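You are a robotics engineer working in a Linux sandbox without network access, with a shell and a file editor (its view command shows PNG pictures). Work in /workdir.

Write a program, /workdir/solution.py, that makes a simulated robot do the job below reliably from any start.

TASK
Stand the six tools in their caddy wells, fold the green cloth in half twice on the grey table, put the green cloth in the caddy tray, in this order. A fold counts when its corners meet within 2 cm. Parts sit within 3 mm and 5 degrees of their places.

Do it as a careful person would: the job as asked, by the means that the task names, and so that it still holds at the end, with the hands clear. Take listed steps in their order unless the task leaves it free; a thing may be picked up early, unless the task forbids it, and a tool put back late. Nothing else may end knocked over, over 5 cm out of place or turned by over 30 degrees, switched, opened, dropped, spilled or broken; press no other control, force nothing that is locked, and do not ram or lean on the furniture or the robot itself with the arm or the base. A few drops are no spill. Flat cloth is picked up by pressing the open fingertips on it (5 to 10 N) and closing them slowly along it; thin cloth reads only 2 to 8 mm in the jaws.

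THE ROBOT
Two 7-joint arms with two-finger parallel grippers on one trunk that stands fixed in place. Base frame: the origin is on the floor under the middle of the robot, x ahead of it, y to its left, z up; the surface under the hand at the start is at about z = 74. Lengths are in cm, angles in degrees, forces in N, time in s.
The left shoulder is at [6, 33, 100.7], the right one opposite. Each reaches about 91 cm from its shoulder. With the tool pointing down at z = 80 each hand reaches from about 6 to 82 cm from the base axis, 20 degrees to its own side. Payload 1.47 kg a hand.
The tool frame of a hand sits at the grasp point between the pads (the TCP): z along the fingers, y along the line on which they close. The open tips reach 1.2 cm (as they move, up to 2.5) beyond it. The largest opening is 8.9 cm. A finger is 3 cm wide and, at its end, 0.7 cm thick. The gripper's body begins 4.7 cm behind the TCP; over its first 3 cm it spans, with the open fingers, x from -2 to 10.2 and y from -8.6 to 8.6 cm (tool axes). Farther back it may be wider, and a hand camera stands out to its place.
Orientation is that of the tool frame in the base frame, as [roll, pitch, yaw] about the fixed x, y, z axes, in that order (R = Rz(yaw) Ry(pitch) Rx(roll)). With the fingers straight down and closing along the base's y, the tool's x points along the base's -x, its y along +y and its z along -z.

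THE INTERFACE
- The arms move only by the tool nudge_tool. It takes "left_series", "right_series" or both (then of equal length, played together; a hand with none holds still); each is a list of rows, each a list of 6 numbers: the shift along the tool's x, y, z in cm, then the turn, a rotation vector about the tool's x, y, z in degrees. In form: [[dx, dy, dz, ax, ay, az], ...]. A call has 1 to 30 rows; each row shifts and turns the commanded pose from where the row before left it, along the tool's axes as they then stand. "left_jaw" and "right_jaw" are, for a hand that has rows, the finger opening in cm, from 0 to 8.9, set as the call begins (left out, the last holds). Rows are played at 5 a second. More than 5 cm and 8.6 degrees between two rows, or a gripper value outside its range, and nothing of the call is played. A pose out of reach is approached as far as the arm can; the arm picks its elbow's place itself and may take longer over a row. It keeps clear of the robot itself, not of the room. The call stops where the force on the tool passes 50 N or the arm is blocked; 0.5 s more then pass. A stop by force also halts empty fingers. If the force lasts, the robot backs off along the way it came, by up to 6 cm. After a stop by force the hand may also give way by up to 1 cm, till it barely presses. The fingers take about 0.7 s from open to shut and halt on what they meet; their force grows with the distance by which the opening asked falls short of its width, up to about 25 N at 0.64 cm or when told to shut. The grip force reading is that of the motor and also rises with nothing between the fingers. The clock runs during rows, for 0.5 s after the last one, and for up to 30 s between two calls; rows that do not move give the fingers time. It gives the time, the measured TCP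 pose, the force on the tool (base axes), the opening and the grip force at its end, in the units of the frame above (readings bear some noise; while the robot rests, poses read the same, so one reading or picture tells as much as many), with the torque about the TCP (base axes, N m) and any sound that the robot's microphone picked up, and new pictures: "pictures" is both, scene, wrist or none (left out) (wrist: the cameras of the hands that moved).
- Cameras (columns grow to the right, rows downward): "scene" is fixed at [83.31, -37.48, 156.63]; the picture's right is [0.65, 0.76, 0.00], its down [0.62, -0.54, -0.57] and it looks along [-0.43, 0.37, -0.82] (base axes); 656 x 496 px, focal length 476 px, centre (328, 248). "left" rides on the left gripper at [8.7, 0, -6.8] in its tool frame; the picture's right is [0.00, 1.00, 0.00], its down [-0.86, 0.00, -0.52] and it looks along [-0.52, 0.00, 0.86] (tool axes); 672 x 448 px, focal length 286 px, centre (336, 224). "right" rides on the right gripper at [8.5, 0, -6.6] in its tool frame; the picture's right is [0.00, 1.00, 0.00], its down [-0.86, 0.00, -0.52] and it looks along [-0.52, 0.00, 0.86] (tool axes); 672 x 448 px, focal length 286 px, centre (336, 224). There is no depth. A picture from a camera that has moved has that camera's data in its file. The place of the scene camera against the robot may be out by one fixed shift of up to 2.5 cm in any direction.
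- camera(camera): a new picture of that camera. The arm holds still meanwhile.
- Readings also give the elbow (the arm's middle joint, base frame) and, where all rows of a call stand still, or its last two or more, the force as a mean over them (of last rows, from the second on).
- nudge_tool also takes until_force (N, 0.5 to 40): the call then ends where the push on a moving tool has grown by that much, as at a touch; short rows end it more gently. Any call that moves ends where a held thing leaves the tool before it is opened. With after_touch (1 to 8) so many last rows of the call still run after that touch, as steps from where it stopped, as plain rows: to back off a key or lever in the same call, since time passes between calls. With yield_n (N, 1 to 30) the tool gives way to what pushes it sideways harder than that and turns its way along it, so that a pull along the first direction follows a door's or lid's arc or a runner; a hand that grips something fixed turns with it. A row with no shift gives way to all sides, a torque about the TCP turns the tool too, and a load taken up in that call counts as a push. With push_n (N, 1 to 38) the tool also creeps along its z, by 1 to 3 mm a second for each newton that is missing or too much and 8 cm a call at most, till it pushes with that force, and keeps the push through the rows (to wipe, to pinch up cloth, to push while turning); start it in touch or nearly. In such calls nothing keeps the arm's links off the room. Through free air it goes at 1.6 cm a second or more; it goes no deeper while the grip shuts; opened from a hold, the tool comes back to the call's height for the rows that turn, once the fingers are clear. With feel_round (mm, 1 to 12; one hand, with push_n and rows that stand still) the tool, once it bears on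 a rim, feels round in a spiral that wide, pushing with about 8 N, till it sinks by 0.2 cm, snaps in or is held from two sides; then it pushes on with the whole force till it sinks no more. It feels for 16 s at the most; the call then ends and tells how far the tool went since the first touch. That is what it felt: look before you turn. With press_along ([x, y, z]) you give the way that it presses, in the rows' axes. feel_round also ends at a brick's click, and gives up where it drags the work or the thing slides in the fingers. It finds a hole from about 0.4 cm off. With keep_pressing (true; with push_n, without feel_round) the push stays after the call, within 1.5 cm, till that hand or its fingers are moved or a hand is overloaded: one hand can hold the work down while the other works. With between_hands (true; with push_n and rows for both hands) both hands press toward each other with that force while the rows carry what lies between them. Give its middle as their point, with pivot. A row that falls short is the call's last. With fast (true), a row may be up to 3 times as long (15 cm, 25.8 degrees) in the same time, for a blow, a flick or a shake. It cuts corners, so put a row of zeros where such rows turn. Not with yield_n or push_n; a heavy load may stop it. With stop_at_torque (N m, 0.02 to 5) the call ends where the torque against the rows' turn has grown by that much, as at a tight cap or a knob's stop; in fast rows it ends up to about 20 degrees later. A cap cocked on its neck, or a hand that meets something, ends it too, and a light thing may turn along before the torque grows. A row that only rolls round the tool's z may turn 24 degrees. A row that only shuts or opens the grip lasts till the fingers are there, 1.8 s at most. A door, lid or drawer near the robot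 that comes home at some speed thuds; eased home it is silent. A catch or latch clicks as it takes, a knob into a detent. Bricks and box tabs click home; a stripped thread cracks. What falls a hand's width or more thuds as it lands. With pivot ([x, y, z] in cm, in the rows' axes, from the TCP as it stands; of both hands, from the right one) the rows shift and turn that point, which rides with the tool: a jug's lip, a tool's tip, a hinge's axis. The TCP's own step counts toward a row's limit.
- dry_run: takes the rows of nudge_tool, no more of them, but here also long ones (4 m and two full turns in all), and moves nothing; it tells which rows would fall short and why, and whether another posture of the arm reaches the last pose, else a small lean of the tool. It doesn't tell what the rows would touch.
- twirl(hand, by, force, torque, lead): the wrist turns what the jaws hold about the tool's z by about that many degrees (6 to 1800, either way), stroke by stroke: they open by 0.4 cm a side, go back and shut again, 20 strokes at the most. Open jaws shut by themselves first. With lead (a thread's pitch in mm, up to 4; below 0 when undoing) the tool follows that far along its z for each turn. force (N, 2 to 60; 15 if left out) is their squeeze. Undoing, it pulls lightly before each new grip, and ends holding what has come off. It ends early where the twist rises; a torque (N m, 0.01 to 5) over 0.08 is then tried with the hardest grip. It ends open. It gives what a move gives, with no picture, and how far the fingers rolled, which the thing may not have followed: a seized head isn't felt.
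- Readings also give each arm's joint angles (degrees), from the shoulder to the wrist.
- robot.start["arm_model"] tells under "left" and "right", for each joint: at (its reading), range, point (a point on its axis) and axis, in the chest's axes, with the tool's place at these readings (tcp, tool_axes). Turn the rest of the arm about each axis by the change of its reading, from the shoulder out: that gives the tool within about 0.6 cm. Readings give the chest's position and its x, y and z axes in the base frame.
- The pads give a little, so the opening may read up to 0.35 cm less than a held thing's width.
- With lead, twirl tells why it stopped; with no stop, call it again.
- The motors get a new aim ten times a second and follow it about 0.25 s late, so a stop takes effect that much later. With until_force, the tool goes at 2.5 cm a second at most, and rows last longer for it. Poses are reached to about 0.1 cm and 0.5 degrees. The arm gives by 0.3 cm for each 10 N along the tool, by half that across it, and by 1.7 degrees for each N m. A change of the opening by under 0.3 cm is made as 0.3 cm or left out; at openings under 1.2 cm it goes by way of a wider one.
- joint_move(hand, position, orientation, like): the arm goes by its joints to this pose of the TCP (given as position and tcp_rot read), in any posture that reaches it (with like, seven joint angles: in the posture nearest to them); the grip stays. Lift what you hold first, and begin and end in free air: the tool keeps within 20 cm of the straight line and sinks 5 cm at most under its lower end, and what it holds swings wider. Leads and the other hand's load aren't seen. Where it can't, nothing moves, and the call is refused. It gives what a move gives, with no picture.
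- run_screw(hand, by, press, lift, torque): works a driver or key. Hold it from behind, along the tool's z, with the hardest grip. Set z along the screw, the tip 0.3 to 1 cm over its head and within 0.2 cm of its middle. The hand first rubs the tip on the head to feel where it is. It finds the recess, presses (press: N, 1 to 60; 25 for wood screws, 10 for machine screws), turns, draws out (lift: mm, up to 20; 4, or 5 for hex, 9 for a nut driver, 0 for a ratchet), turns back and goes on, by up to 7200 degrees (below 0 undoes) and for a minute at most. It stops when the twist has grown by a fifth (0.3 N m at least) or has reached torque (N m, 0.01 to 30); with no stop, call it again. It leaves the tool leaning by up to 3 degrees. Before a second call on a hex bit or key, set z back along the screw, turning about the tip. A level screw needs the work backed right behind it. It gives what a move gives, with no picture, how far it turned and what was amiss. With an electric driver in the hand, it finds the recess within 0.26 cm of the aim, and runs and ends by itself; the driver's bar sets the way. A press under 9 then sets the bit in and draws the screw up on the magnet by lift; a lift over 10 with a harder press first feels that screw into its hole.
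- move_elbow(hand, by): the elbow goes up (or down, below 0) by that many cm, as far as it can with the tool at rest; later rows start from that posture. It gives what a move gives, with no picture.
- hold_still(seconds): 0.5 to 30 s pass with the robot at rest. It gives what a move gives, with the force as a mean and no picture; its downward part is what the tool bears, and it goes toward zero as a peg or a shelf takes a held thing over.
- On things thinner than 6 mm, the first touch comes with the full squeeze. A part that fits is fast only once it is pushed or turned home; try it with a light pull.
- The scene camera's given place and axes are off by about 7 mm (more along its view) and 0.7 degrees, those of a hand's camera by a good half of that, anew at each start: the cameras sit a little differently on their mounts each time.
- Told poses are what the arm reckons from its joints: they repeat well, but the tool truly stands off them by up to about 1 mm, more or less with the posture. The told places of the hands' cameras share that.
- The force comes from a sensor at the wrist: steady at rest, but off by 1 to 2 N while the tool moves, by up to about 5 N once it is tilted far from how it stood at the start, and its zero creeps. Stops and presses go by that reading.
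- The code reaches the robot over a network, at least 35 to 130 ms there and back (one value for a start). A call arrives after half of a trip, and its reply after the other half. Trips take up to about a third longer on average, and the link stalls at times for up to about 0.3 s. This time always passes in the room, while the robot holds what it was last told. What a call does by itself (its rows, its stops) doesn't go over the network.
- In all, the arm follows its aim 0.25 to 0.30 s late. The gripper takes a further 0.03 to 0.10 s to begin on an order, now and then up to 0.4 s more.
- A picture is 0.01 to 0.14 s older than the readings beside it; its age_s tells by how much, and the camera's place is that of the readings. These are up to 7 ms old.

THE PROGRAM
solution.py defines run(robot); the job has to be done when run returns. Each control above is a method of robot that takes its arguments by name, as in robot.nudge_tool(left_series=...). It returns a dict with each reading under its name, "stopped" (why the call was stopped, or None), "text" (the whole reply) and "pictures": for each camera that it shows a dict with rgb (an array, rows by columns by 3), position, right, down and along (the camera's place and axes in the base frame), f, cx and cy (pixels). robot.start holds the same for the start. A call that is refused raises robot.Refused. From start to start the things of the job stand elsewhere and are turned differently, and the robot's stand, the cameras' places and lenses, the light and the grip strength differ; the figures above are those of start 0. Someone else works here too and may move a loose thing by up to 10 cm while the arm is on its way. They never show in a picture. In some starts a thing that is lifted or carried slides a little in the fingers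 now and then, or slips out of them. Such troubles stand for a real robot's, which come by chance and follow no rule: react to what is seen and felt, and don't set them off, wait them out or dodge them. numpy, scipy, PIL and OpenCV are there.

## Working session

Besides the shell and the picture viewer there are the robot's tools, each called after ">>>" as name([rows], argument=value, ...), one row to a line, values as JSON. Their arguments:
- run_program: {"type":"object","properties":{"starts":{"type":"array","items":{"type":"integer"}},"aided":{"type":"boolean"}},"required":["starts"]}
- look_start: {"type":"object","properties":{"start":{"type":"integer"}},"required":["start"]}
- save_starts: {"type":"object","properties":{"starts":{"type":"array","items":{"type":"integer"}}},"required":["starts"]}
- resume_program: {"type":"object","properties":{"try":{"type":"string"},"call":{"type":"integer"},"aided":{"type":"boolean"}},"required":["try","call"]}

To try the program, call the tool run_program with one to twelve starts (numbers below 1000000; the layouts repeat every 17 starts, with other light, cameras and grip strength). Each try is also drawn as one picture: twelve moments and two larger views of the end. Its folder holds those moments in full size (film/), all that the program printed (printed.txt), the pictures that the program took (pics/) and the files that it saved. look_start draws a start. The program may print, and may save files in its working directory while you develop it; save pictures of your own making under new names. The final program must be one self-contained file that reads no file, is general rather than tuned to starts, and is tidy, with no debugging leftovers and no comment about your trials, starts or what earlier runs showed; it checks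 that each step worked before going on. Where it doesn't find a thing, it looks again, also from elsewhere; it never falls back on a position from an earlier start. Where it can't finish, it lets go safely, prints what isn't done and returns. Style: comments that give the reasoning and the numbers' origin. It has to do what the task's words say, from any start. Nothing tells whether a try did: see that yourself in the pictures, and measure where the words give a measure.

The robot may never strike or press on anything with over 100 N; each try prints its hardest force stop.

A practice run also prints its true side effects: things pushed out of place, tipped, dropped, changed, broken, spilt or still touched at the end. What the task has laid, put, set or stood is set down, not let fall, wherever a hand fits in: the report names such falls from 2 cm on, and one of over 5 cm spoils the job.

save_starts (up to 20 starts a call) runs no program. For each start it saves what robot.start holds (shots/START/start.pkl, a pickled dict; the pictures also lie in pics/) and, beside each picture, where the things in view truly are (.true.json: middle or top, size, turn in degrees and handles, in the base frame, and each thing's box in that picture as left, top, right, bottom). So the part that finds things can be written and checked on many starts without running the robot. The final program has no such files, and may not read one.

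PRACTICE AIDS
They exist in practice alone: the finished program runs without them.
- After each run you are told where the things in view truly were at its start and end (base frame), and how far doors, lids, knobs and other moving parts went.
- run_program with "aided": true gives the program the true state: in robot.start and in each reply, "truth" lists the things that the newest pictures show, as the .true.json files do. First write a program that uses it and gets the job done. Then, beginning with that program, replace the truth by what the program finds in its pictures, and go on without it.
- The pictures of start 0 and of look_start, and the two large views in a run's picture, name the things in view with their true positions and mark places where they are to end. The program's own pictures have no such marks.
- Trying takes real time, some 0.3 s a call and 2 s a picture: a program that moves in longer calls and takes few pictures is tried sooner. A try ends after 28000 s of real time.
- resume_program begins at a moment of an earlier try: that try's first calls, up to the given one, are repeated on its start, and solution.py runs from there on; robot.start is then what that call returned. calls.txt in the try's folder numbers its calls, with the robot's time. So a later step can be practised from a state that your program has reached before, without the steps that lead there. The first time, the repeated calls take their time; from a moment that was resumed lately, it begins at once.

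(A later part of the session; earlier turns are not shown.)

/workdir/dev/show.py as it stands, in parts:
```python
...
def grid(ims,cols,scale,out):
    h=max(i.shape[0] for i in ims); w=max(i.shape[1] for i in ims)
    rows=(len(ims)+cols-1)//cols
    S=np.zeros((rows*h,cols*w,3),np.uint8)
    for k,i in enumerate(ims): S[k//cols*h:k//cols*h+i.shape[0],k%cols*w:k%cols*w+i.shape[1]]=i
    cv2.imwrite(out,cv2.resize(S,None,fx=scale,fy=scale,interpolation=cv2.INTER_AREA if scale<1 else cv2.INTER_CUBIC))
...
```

View /workdir/runs/053_start301/film.png

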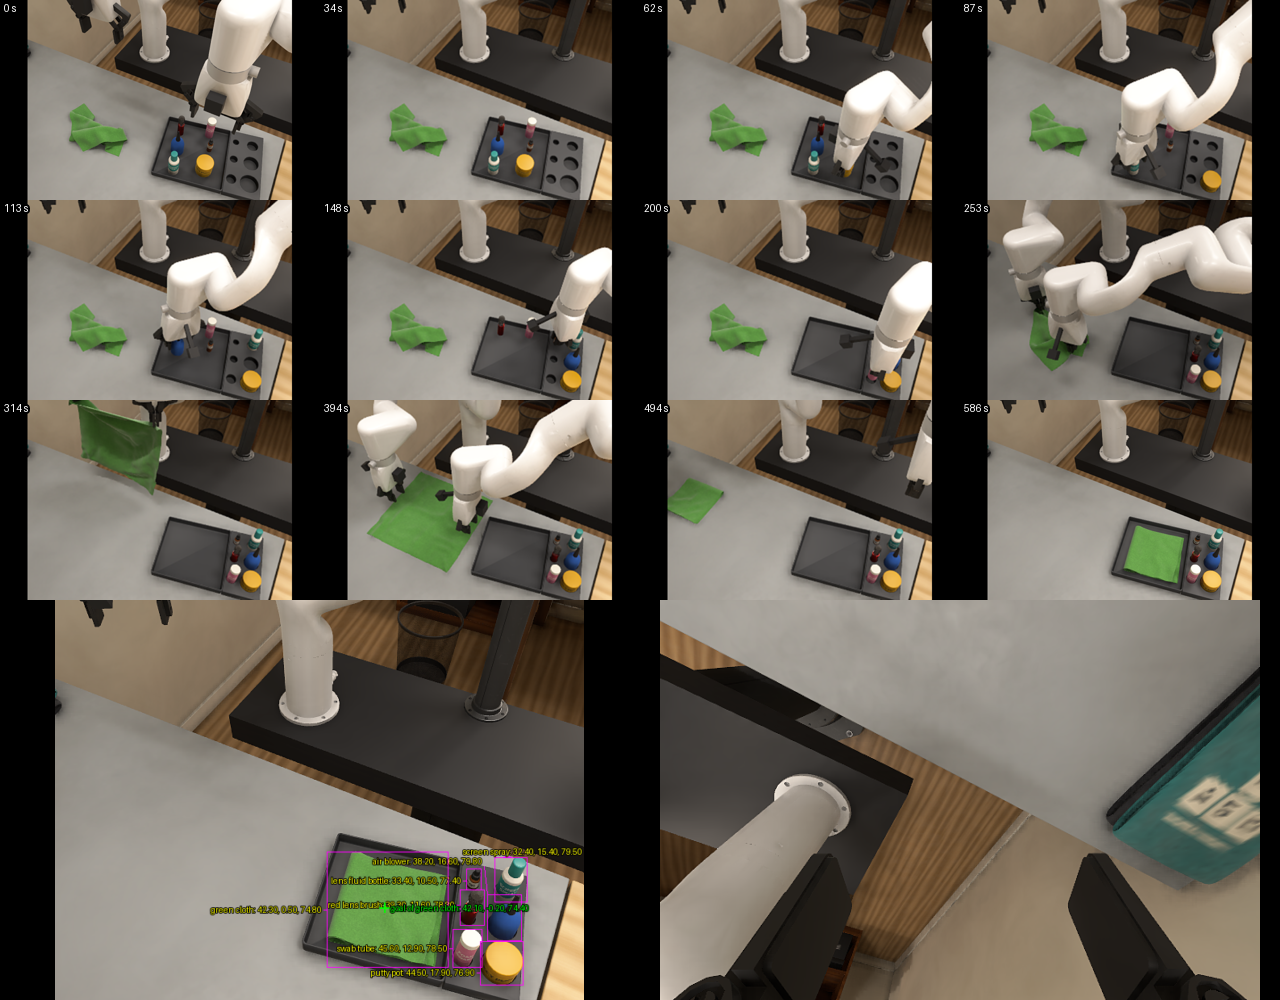

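```bash
cd /workdir && grep -H "^\*\* sides 2\|^\*\* gripped 4\|^\*\* laid" runs/052_start*/log.txt | cut -c10-230; diff <(sed -n '/def fold_again/,/def looks_true/p' src_052/cloth_do.py) <(sed -n '/def fold_again/,/def looks_true/p' src/cloth_do.py)
```

```text
start200/log.txt:** sides 2 [15.89 16.29 16.3  16.18] [0.33 0.69 0.63 0.17] [1.1 2.1 0.8] [0.3 1.4 0.8] [1.8 0.1 0.1] max 2.5
start200/log.txt:** sides 2 [15.89 16.09 16.23 16.19] [0.39 0.96 0.69 0.15] [-0.6  2.1  0.6] [-1.1  1.2  0.6] [-1.8  0.2  0.2] max 2.2
start200/log.txt:** sides 2 [15.9  16.08 16.25 16.12] [0.39 0.95 0.7  0.13] [-1.2  1.2  0.6] [-0.7  2.1  0.4] [-1.8  0.3  0.2] max 2.3
start200/log.txt:** gripped 4 0.59 MEET [0.6, 1.0, 1.5, 1.6, 1.7, 1.9] [[-3.0, 0.7, 1.0], [-1.6, -0.4, 0.4], [-2.9, 0.2, 1.3], [-2.8, -0.8, 1.3]] [-19.7, -64.2, -126.3, 161.7, -14.8, 35.8, -31.2] 414
start200/log.txt:** laid 0.45 MEET [0.3, 1.1, 1.1, 1.5, 1.8, 1.8] [[0.5, -2.2, 2.3], [1.0, -0.9, 1.2], [0.4, -2.0, 2.5], [1.5, -1.7, 2.4]] [-4.6, 34.8, 35.0, 116.3, 35.0, 38.0, -27.2] 420
start201/log.txt:** sides 2 [16.05 17.69 16.39 15.62] [1.13 2.86 0.09 0.57] [-1.3 -1.5  1.2] [1.8 0.4 0.4] [0.2 0.2 0. ] max 3.7
start201/log.txt:** sides 2 [16.01 17.53 16.16 15.64] [1.13 2.95 0.05 0.46] [-1.6 -1.7  1.3] [1.6 0.2 0.9] [-0.1  0.   0.2] max 3.7
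start201/log.txt:** gripped 4 0.45 MEET [0.7, 1.6, 2.0, 2.8, 2.9, 4.3] [[-2.3, -2.2, 1.3], [-1.4, 1.9, 0.5], [-2.2, 0.6, 0.8], [-2.9, 0.6, 1.0]] [-10.5, -67.0, -128.3, 165.3, -13.6, 24.5, -30.0] 421
start201/log.txt:** laid 0.35 MEET [0.9, 1.9, 1.9, 2.4, 3.0, 4.1] [[2.4, 1.0, 2.2], [-0.1, -2.0, 0.9], [1.3, -1.1, 1.8], [1.2, -1.8, 2.3]] [20.3, 67.0, 28.4, 53.9, 10.0, 80.6, -28.0] 427
start202/log.txt:** sides 2 [16.09 15.89 16.15 15.96] [0.69 0.11 0.4  0.04] [-0.6  0.2  1.2] [-0.8  0.   0.8] [-0.3  0.2  0.1] max 1.4
start202/log.txt:** sides 2 [16.19 15.88 16.13 16.04] [0.63 0.31 0.25 0.03] [-0.7  0.7  1.6] [-0.9  0.5  1.1] [-0.3  0.4  0.3] max 1.9
start202/log.txt:** sides 2 [16.23 15.89 16.09 16.05] [0.66 0.42 0.26 0.05] [-0.7  0.7  1.6] [-0.9  0.5  1. ] [-0.3  0.4  0.3] max 1.9
start202/log.txt:** gripped 4 0.48 MEET [0.3, 0.5, 0.6, 0.7, 1.1, 1.1] [[-3.0, 0.2, 1.4], [-2.2, 0.3, 0.7], [-2.6, 0.4, 1.0], [-3.0, -0.1, 1.3]] [-16.2, -61.0, -125.6, 161.4, -5.8, 35.5, -37.5] 296
start202/log.txt:** laid 0.44 MEET [0.4, 0.5, 0.6, 0.6, 0.7, 0.9] [[0.4, -0.4, 3.2], [0.5, 0.1, 2.4], [0.5, -0.2, 2.7], [0.4, 0.3, 3.0]] [39.1, 62.3, 25.4, 54.2, -16.5, 74.4, -41.5] 302
start202/log.txt:** sides 2 [16.08 16.16 16.58 15.84] [0.18 0.47 0.52 0.21] [ 0.3 -0.1  0.9] [-0.1 -0.3  0.7] [ 0.1 -0.   0.2] max 1.0
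start203/log.txt:** sides 2 [16.05 16.27 16.   16.03] [0.46 0.2  0.26 0.05] [-0.9  0.2  0.9] [-0.8  0.   0.4] [-0.1  0.2  0.2] max 1.3
start203/log.txt:** sides 2 [15.97 16.32 16.   16.11] [0.48 0.44 0.25 0.03] [-1.3  0.8  1.9] [-1.3  0.6  1.4] [-0.4  0.6  0.9] max 2.4
start203/log.txt:** sides 2 [15.97 16.27 16.01 16.09] [0.47 0.44 0.26 0.03] [-1.4  0.8  1.7] [-1.4  0.6  1.2] [-0.6  0.6  0.9] max 2.4
start203/log.txt:** gripped 4 0.61 MEET [0.3, 0.8, 0.9, 1.0, 1.5, 1.8] [[-2.4, 0.4, 0.8], [-2.9, -0.2, 1.2], [-3.1, -0.1, 1.4], [-1.7, 0.3, 0.4]] [-11.0, -67.3, -128.8, 165.5, -14.7, 23.7, -28.8] 205
start203/log.txt:** laid 0.43 MEET [0.6, 0.6, 0.7, 0.9, 1.1, 1.6] [[0.5, -0.3, 2.6], [0.5, 0.2, 2.9], [0.5, -0.3, 3.3], [0.4, 0.1, 1.8]] [39.2, 59.5, 13.8, 56.5, -5.7, 72.4, -46.8] 211
start203/log.txt:** sides 2 [15.97 15.95 16.29 16.02] [0.33 0.23 0.33 0.22] [ 0.1 -0.1  0.9] [-0.2 -0.3  0.3] [0.  0.  0.2] max 0.9
start204/log.txt:** sides 2 [16.09 16.09 16.06 15.9 ] [0.48 0.28 0.27 0.05] [-0.4  0.7  1.4] [-0.8  0.7  0.4] [-0.5  0.5  0.3] max 1.6
start204/log.txt:** sides 2 [16.22 16.21 15.89 15.93] [0.59 0.32 0.17 0.05] [-0.4  0.8  1.5] [-0.7  0.8  0.5] [-0.5  0.5  0.4] max 1.7
start204/log.txt:** gripped 4 0.45 MEET [0.2, 0.5, 0.5, 0.8, 1.2, 1.3] [[-2.2, 0.0, 0.8], [-2.6, 0.1, 1.1], [-2.5, 0.2, 1.2], [-1.5, 0.0, 0.5]] [-4.7, -60.2, -124.1, 165.3, 10.9, 23.4, -46.2] 183
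start204/log.txt:** laid 0.45 MEET [0.2, 0.7, 0.8, 1.0, 1.3, 1.5] [[0.1, 0.6, 2.4], [0.6, 0.0, 2.7], [0.7, -0.2, 2.7], [0.0, 0.6, 1.7]] [43.0, 59.3, 21.9, 58.3, -17.3, 75.1, -71.5] 189
start204/log.txt:** sides 2 [16.09 15.89 16.09 16.01] [0.26 0.47 0.18 0.16] [0.5 0.5 0.9] [0.2 0.4 0.4] [-0.1  0.3  0.2] max 1.1
start205/log.txt:** sides 2 [15.78 16.35 15.93 16.1 ] [0.33 0.4  0.29 0.12] [-0.3 -0.6  2.4] [-0.7  0.   1.2] [ 0.5 -0.5  0.1] max 2.5
start205/log.txt:** sides 2 [15.73 16.25 15.94 16.12] [0.27 0.4  0.25 0.1 ] [-0.6 -0.4  2.6] [-1.   0.2  1.4] [ 0.3 -0.4  0.4] max 2.7
start205/log.txt:** sides 2 [15.7  16.23 15.97 16.12] [0.25 0.36 0.26 0.13] [-0.6 -0.3  2.7] [-1.   0.2  1.4] [ 0.3 -0.3  0.4] max 2.8
start205/log.txt:** gripped 4 0.59 MEET [0.2, 0.3, 0.9, 1.1, 1.1, 1.2] [[-3.1, 0.0, 1.3], [-2.3, 0.6, 0.9], [-2.3, 0.7, 0.7], [-2.8, 0.0, 1.4]] [-18.4, -63.2, -126.1, 161.4, -11.5, 35.6, -33.5] 342
start205/log.txt:** laid 0.44 MEET [0.1, 0.3, 0.8, 0.9, 1.0, 1.1] [[-2.2, -0.3, 2.7], [-1.9, 0.3, 2.0], [-1.9, 0.4, 1.9], [-2.0, -0.3, 2.5]] [125.1, 34.9, -57.9, 157.5, 30.8, -15.7, 128.6] 348
start205/log.txt:** sides 2 [16.12 16.42 16.06 15.89] [0.15 0.46 0.15 0.29] [ 0.4 -0.7  1.6] [-0.5 -0.2  0.8] [ 0.1 -0.2  0.2] max 1.8
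start206/log.txt:** sides 2 [15.88 16.21 16.54 16.09] [0.3  0.33 0.41 0.45] [-0.8 -1.1  0.5] [-0.8 -0.2  0.4] [-0.2 -1.9  0. ] max 1.9
start206/log.txt:** sides 2 [16.09 16.02 16.19 16.26] [0.54 0.24 0.39 0.39] [-0.8  1.2  1.1] [-0.8  2.1  1. ] [-0.1  2.3  0.5] max 2.4
start206/log.txt:** sides 2 [15.96 15.97 16.18 16.25] [0.5  0.33 0.39 0.38] [-1.   1.3  1.1] [-1.   2.1  0.8] [-0.3  2.3  0.3] max 2.5
start206/log.txt:** gripped 4 0.67 MEET [0.8, 0.9, 1.2, 1.9, 2.3, 2.5] [[-2.8, 0.7, 0.8], [-1.1, -0.7, 0.1], [-2.6, -0.4, 1.2], [-3.2, 0.1, 1.3]] [-18.1, -62.5, -125.9, 161.6, -10.9, 35.5, -33.8] 317
start206/log.txt:** laid 0.4 MEET [0.6, 0.7, 1.0, 1.7, 2.2, 2.2] [[-2.0, -0.8, 2.0], [-0.2, -1.1, 0.7], [-1.1, -1.3, 2.1], [-1.7, -1.3, 2.3]] [87.4, 24.5, -32.4, 154.3, -0.6, -33.7, 110.4] 323
start206/log.txt:** sides 2 [16.48 16.12 16.28 15.9 ] [0.14 0.44 0.25 0.44] [0.1 0.3 0.6] [-0.3  1.2  0.4] [0.3 1.6 0.1] max 1.7
start207/log.txt:** sides 2 [16.27 16.03 15.69 16.01] [0.67 0.24 0.44 0.17] [-0.7  0.3  0.4] [-1.1  0.4  0.1] [-0.   0.3  0.1] max 1.2
start207/log.txt:** sides 2 [16.21 15.95 15.76 16.08] [0.62 0.45 0.4  0.13] [-1.   0.6  1. ] [-0.3  0.6  0.6] [-1.3  0.7  0.4] max 1.5
start207/log.txt:** sides 2 [16.17 15.89 15.73 16.02] [0.62 0.48 0.39 0.12] [-1.1  0.6  0.9] [-0.4  0.6  0.6] [-1.4  0.7  0.3] max 1.6
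start207/log.txt:** gripped 4 0.47 MEET [0.4, 0.5, 1.0, 1.3, 1.4, 1.6] [[-3.0, -0.0, 1.2], [-3.3, -0.2, 1.1], [-2.3, 0.5, 0.7], [-1.9, 0.4, 0.5]] [-22.1, -68.4, -127.0, 160.8, -21.9, 37.6, -25.6] 257
start207/log.txt:** laid 0.45 MEET [0.5, 0.6, 0.7, 1.1, 1.2, 1.6] [[-1.2, -1.4, 2.5], [-1.3, -1.9, 2.6], [-1.3, -1.0, 1.9], [-1.0, -0.9, 1.4]] [-1.4, 26.5, 38.4, 151.6, 5.2, -30.8, 63.2] 263
start207/log.txt:** sides 2 [16.2  16.39 16.03 16.03] [0.05 0.34 0.35 0.26] [0.  0.1 0.5] [-0.6  0.1  0.3] [0.1 0.2 0.2] max 0.7
start208/log.txt:** sides 2 [15.81 15.93 16.04 16.25] [0.48 0.23 0.39 0.18] [0.1 0.3 0.5] [-0.1  0.3  0.3] [-0.4  0.2  0.1] max 0.6
start208/log.txt:** sides 2 [16.1  15.91 16.   16.26] [0.54 0.58 0.42 0.14] [0.2 0.5 0.9] [-0.1  0.4  0.6] [-0.3  0.2  0.2] max 1.0
start208/log.txt:** gripped 4 0.48 MEET [0.3, 0.3, 0.4, 0.5, 0.6, 0.6] [[-2.8, -0.5, 1.1], [-2.4, -0.3, 0.8], [-2.7, 0.1, 1.2], [-2.7, -0.2, 1.1]] [-12.3, -70.2, -129.3, 164.1, -22.6, 26.0, -23.0] 210
start208/log.txt:** laid 0.44 MEET [0.2, 0.5, 0.7, 0.8, 0.9, 1.0] [[1.9, -0.7, 2.3], [1.7, -0.5, 1.9], [1.2, -1.3, 2.3], [1.4, -1.2, 2.2]] [19.7, 39.6, 2.0, 95.4, 33.3, 71.9, -50.4] 216
start208/log.txt:** sides 2 [16.   16.13 16.27 16.09] [0.02 0.3  0.41 0.24] [0.8 0.2 0.5] [ 0.2 -0.   0.4] [-0.3  0.   0.1] max 1.2
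start209/log.txt:** sides 2 [16.23 16.34 16.32 15.77] [0.53 0.23 0.29 0.14] [-1.1  0.4  1.3] [-0.6  0.5  0.8] [-0.8  0.3  0.6] max 1.7
start209/log.txt:** sides 2 [16.16 16.07 16.29 15.92] [0.54 0.09 0.15 0.2 ] [-1.1  0.5  1.5] [-0.6  0.6  0.8] [-0.7  0.4  0.5] max 1.9
start209/log.txt:** gripped 4 0.49 MEET [0.5, 0.6, 0.6, 0.9, 0.9, 1.4] [[-2.9, -0.2, 1.1], [-3.0, 0.3, 1.2], [-3.3, -0.1, 1.5], [-2.2, 0.3, 0.7]] [-26.8, -74.2, -127.9, 159.8, -33.1, 41.8, -17.8] 187
start209/log.txt:** laid 0.43 MEET [0.5, 0.6, 0.7, 0.7, 1.1, 1.3] [[1.1, 1.1, 2.5], [1.6, 0.7, 2.7], [1.4, 0.9, 3.1], [0.8, 1.1, 2.0]] [45.8, 51.5, 5.0, 70.5, -2.7, 88.2, -86.5] 193
start209/log.txt:** sides 2 [16.38 15.67 16.24 15.99] [0.22 0.27 0.12 0.24] [0.2 0.6 1.1] [0.4 0.7 0.8] [-0.1  0.2  0.6] max 1.3
start210/log.txt:** sides 2 [16.56 15.95 15.81 16.44] [0.83 0.27 0.39 0.18] [0.1 0.  1. ] [ 0.6 -0.4  0.2] [ 0.7 -0.6  0. ] max 1.3
start210/log.txt:** sides 2 [16.57 15.91 15.8  16.46] [0.83 0.3  0.4  0.18] [0.1 0.1 1.1] [ 0.6 -0.4  0.2] [ 0.6 -0.6  0. ] max 1.4
start210/log.txt:** gripped 4 0.44 MEET [0.2, 0.5, 0.9, 1.0, 1.3, 1.4] [[-2.4, -0.1, 0.8], [-2.0, -0.2, 0.6], [-3.1, -0.2, 1.3], [-3.3, -0.3, 1.2]] [-12.3, -69.2, -129.5, 165.1, -19.5, 25.1, -25.5] 265
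start210/log.txt:** laid 0.44 MEET [0.3, 0.5, 0.8, 0.9, 1.3, 1.4] [[-0.2, -1.6, 1.9], [0.0, -1.4, 1.5], [-0.4, -1.9, 2.6], [-0.4, -2.2, 2.6]] [-15.0, 39.4, 54.9, 128.8, 41.8, -1.3, -4.6] 271
start210/log.txt:** sides 2 [16.6  16.39 16.07 16.3 ] [0.36 0.5  0.35 0.27] [-0.   0.4  0.9] [ 0.1 -0.1  0.2] [-0.4  0.5  0.2] max 1.0
start211/log.txt:** sides 2 [16.49 15.74 16.07 16.09] [0.8  0.41 0.34 0.1 ] [0.3 0.7 1.3] [0.5 0.6 0.9] [ 0.3 -0.4  0.2] max 1.6
start211/log.txt:** sides 2 [16.39 15.66 16.05 16.21] [0.87 0.35 0.29 0.09] [0.1 0.9 1.7] [0.3 0.8 1.5] [ 0.1 -0.4  0.4] max 1.9
start211/log.txt:** gripped 4 0.48 MEET [0.1, 0.3, 0.9, 0.9, 1.1, 1.1] [[-2.3, -0.6, 0.8], [-2.7, 0.2, 1.0], [-2.9, 0.2, 1.2], [-2.4, -0.6, 0.7]] [-27.9, -74.9, -127.9, 160.3, -35.1, 41.8, -16.3] 235
start211/log.txt:** laid 0.44 MEET [0.1, 0.2, 1.0, 1.0, 1.1, 1.1] [[-0.7, -1.6, 1.9], [-1.5, -0.9, 2.2], [-1.5, -1.0, 2.4], [-0.8, -1.6, 1.9]] [76.3, 31.5, -33.7, 138.8, -22.8, -28.2, 124.1] 241
start211/log.txt:** sides 2 [16.32 15.86 16.1  15.99] [0.13 0.53 0.23 0.18] [0.8 0.2 0.9] [0.7 0.2 0.6] [ 0.1 -0.5  0.2] max 1.2
20c20
<                (0.79, 0.54, 2.5, -40), (0.93, 0.3, 0.25, -40), (1, 0.14, 0, -40))
---
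>                (0.79, 0.54, 2.5, -40), (0.92, 0.3, 0.25, -40), (0.99, 0.14, 0, -40))
24c24
<         hands.where, self.folds, self.fold_way = middle + CLOTH / 4 * way, 2, -way
---
>         hands.where, self.folds, self.fold_way, self.patted = middle + CLOTH / 4 * way, 2, -way, False
48,51c48,49
<             options.append((merit, poses, way, (side, lean, low, round(clearance, 2), round(room))))
<         merit, poses, way, clearance = max(options, key=lambda option: option[0])
<         log('** tray plan', round(merit, 1), clearance, poses[0], poses[-2])  # DEV
<         return poses, way
---
>             options.append((merit, poses, way))
>         return max(options, key=lambda option: option[0])[1:]
57a56,60
>         if not self.patted:
>             # A corner that was once creased curls up, by up to 2 cm.
>             self.patted = True
>             hands.pat(outline, end, way)
>             return
79c82,83
<         hands.carry(right=[via, in_reach("right", pose(poses[0], high, poses[0][3]), 1.5), poses[0]], step=2.5, turn=6, rest=4)
---
>         over = in_reach("right", pose(poses[0], high, poses[0][3]), 1.5)
>         hands.carry(right=[via, over, poses[0]], step=2.5, turn=6, rest=4)
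```

```bash
cd /workdir && ls runs/053_start301/pics | tail -24; tail -75 runs/053_start301/calls.txt | tr '\n' ';'; cat runs/053_start301/pics/$(ls runs/053_start301/pics | grep json | tail -1); cat dev/lib.py dev/crop.py
```

```text
213_right.json
213_right.png
218_right.json
218_right.png
225_right.json
225_right.png
226_right.json
226_right.png
237_right.json
237_right.png
238_right.json
238_right.png
244_right.json
244_right.png
245_right.json
245_right.png
252_right.json
252_right.png
253_left.json
253_left.png
255_right.json
255_right.png
270_right.json
270_right.png
154 377.9 s nudge_tool;155 379.1 s nudge_tool;156 382.9 s nudge_tool;157 385.9 s nudge_tool;158 390.3 s nudge_tool;159 394.4 s nudge_tool;160 396.5 s nudge_tool;161 397.5 s nudge_tool;162 398.6 s nudge_tool;163 399.6 s nudge_tool;164 400.6 s nudge_tool;165 401.6 s nudge_tool;166 407.3 s nudge_tool;167 408.3 s nudge_tool;168 411.5 s nudge_tool;169 413.0 s nudge_tool;170 417.4 s nudge_tool;171 418.5 s nudge_tool;172 419.5 s nudge_tool;173 420.9 s nudge_tool;174 424.1 s nudge_tool;175 427.9 s nudge_tool;176 431.2 s nudge_tool;177 433.8 s nudge_tool;178 436.9 s nudge_tool;179 438.5 s nudge_tool;180 441.9 s nudge_tool;181 446.0 s nudge_tool;182 448.7 s nudge_tool;183 449.5 s nudge_tool;184 453.9 s nudge_tool;185 455.2 s nudge_tool;186 459.6 s nudge_tool;187 463.3 s nudge_tool;188 465.8 s nudge_tool;189 470.9 s nudge_tool;190 472.2 s nudge_tool;191 473.6 s nudge_tool;192 474.8 s nudge_tool;193 480.3 s nudge_tool;194 481.3 s nudge_tool;195 482.7 s nudge_tool;196 484.1 s nudge_tool;197 489.2 s nudge_tool;198 494.2 s nudge_tool;199 498.4 s nudge_tool;200 500.5 s nudge_tool;201 501.9 s nudge_tool;202 503.2 s nudge_tool;203 508.7 s nudge_tool;204 511.6 s nudge_tool;205 515.6 s nudge_tool;206 517.8 s nudge_tool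;207 518.6 s nudge_tool;208 524.8 s nudge_tool;209 526.1 s nudge_tool;210 530.5 s nudge_tool;211 532.2 s nudge_tool;212 536.2 s nudge_tool;213 539.8 s nudge_tool;214 542.3 s nudge_tool;215 547.4 s nudge_tool;216 548.2 s nudge_tool;217 549.0 s nudge_tool;218 550.3 s nudge_tool;219 554.9 s nudge_tool;220 555.8 s move_elbow;221 562.4 s nudge_tool;222 566.9 s nudge_tool;223 572.3 s nudge_tool;224 573.3 s nudge_tool;225 575.8 s nudge_tool;226 577.6 s nudge_tool;227 582.8 s nudge_tool;228 586.1 s nudge_tool;{"position": [41.39, -0.2, 109.55], "right": [0.0042, -1.0, -0.002], "down": [-0.9738, -0.0046, 0.2277], "along": [-0.2277, 0.001, -0.9738], "f": 286.0, "cx": 336.0, "cy": 224.0, "age_s": 0.047}import sys, glob, json, pickle, time
sys.path.insert(0,'dev')
from show import load, grid
def src(*names): return ''.join(open(f'/workdir/src/{n}.py').read() for n in names)
def truth(d,name):
    for t in d.get('truth') or []:
        if t['name']==name: return t
import re, numpy as np
def mount_of(run,hand='right'):
    m=np.zeros(6)
    for l in open(run+'/log.txt'):
        if l.startswith('calibrated '+hand): m=np.array(re.findall(r'\[([^\]]*)\]',l)[1].split(),float)
    return m
def pose_at(run,n,h):
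    for l in open(run+'/log.txt'):
        if l.startswith('  #%d '%n): return np.array(eval(re.search(r'\| %s (\[[^\]]*\])'%h,l).group(1)))
"""crop.py cols scale run:calls[:cams] ... : crop round the green"""
from lib import *
import os, cv2
ims=[]; S=int(os.environ.get('S',400))
for a in sys.argv[2:]:
    parts=a.split(':')+['','']
    for run in sorted(glob.glob('runs/'+parts[0])):
        if parts[1].startswith('@'): sel=[int(l.split()[-1]) for l in open(run+'/log.txt') if l.startswith('** '+parts[1][1:])]
        else: sel=[n for t in parts[1].split(',') for n in range(int(t.partition('-')[0]),int(t.partition('-')[2] or t)+1)]
        for n in sel:
            if not glob.glob(f'{run}/r{n:03d}.pkl'): continue
            d=load(f'{run}/r{n:03d}.pkl')
            for cam,p in d['pictures'].items():
                if cam[0] not in (parts[2] or 'r'): continue
                f=cv2.GaussianBlur(p['rgb'].astype(np.float32)/255,(0,0),1); m=((f[...,1]-np.maximum(f[...,0],f[...,2]))/(f[...,1]+.12)>0.2).astype(np.uint8)
                m=cv2.morphologyEx(m,cv2.MORPH_OPEN,np.ones((5,5)))
                if not m.any(): continue
                x,y,w,h=cv2.boundingRect(m); r=max(w,h)*0.56; s=S/2/r
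                M=np.array([[s,0,S/2-s*(x+w/2)],[0,s,S/2-s*(y+h/2)]])
                im=cv2.warpAffine(np.ascontiguousarray(p['rgb'][...,::-1]),M,(S,S),flags=cv2.INTER_CUBIC); im=np.clip(im*1.25,0,255).astype(np.uint8)
                t=truth(d,'green cloth')
                if t:
                    for j,C in enumerate(np.array(t['own_corners'])):
                        v=C-p['position']; q=np.array([p['cx'],p['cy']])+p['f']*np.array([v@p['right'],v@p['down']])/(v@p['along']); q=M@np.r_[q,1]
                        cv2.circle(im,tuple(q.astype(int)),2,(0,0,255),-1); cv2.putText(im,'ABCD'[j],tuple((q+(4,-4)).astype(int)),0,0.4,(0,0,200),1)
                cv2.putText(im,run[5:8]+' s'+run[14:]+' #%d'%n+cam[0],(3,13),0,0.45,(0,0,0),1); ims.append(im)
grid(ims,int(sys.argv[1]),1,'viz/a.png'); print(len(ims))
```

```bash
cd /workdir && cat > dev/pc.py <<'EOF'
"""pc.py COLS run:lastN ... : green crops of the last N right-hand pictures of an unlogged run"""
from lib import *
import os, cv2
S=int(os.environ.get('S',300)); ims=[]
for a in sys.argv[2:]:
    run,sel=a.split(':'); run='runs/'+run
    fs=sorted(glob.glob(run+'/pics/*_right.png'))
    fs=fs[-int(sel[1:]):] if sel[0]=='L' else [f for f in fs if int(os.path.basename(f)[:3]) in map(int,sel.split(','))]
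    for f in fs:
        im=cv2.imread(f); g=cv2.GaussianBlur(im.astype(np.float32)/255,(0,0),1); m=((g[...,1]-np.maximum(g[...,0],g[...,2]))/(g[...,1]+.12)>0.2).astype(np.uint8)
        m=cv2.morphologyEx(m,cv2.MORPH_OPEN,np.ones((5,5)))
        if not m.any(): continue
        x,y,w,h=cv2.boundingRect(m); r=max(w,h)*0.56; s=S/2/r
        M=np.array([[s,0,S/2-s*(x+w/2)],[0,s,S/2-s*(y+h/2)]])
        im=cv2.warpAffine(im,M,(S,S),flags=cv2.INTER_CUBIC); im=np.clip(im*1.25,0,255).astype(np.uint8)
        cv2.putText(im,run[14:]+' '+os.path.basename(f)[:3],(3,13),0,0.45,(0,0,0),1); ims.append(im)
grid(ims,int(sys.argv[1]),1,'viz/a.png'); print(len(ims))
EOF
S=320 python3 dev/pc.py 5 053_start301:L13 053_start304:L12
```

```text
25
```

View /workdir/viz/a.png

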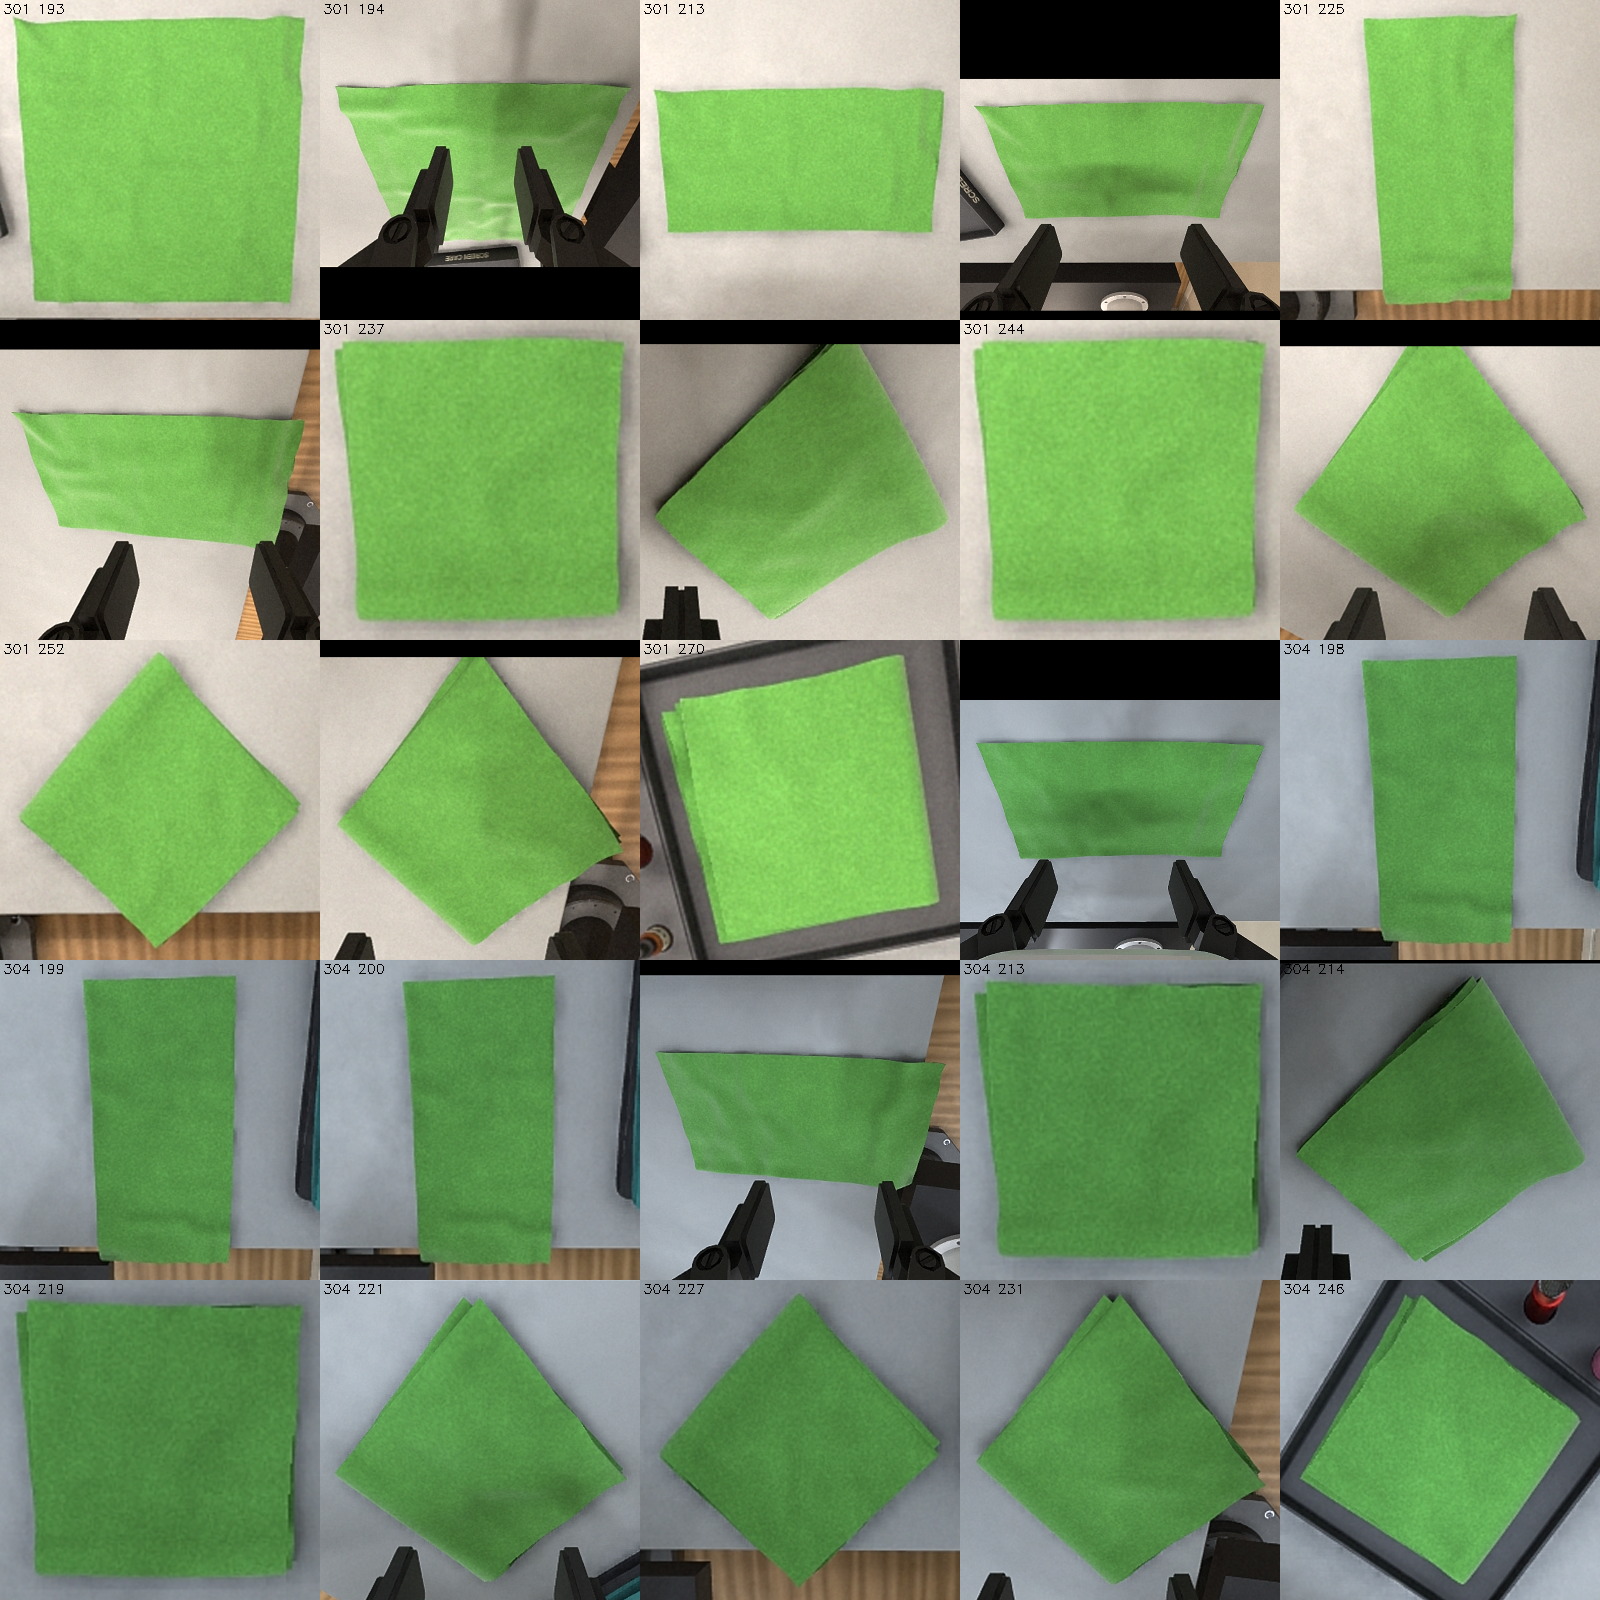

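```bash
cd /workdir; for r in runs/053_start*; do echo $r $(tail -1 $r/calls.txt | cut -d' ' -f2) $(stat -c %y $r/film.png | cut -c12-19) $(stat -c %y $r/calls.txt | cut -c12-19) $(stat -c %y $r/pics/$(ls $r/pics | tail -1) | cut -c12-19); done; ls runs | cut -d_ -f1 | uniq -c | awk '$1<12{printf "%s:%s ",$2,$1}'; echo; ls runs | grep -v "_start[0-9]*$" | head -30
```

```text
runs/053_start300 687.0 00:00:00 00:00:00 00:00:00
runs/053_start301 586.1 00:00:00 00:00:00 00:00:00
runs/053_start302 932.0 00:00:00 00:00:00 00:00:00
runs/053_start303 526.8 00:00:00 00:00:00 00:00:00
runs/053_start304 556.6 00:00:00 00:00:00 00:00:00
runs/053_start305 1200.9 00:00:00 00:00:00 00:00:00
runs/053_start306 554.8 00:00:00 00:00:00 00:00:00
runs/053_start307 1358.3 00:00:00 00:00:00 00:00:00
runs/053_start308 583.9 00:00:00 00:00:00 00:00:00
runs/053_start309 651.6 00:00:00 00:00:00 00:00:00
runs/053_start310 894.9 00:00:00 00:00:00 00:00:00
runs/053_start311 539.3 00:00:00 00:00:00 00:00:00
002:1 003:1 004:1 005:3 006:8 007:1 008:10 009:4 010:2 012:8 013:8 014:8 015:1 016:1 017:1 018:1 019:1 020:1 021:1 022:1 023:1 024:1 026:1 027:1 030:1 031:1 034:1 035:1 038:1 039:1 040:1 041:1 042:1 043:1 044:1 045:1 046:1 047:1 048:1 
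```

```bash
cd /workdir && S=320 python3 dev/pc.py 5 053_start305:L8 053_start307:L8 053_start300:L1 053_start302:L1 053_start303:L1 053_start306:L1 053_start308:L1 053_start309:L1 053_start310:L1 053_start311:L1
```

```text
24
```

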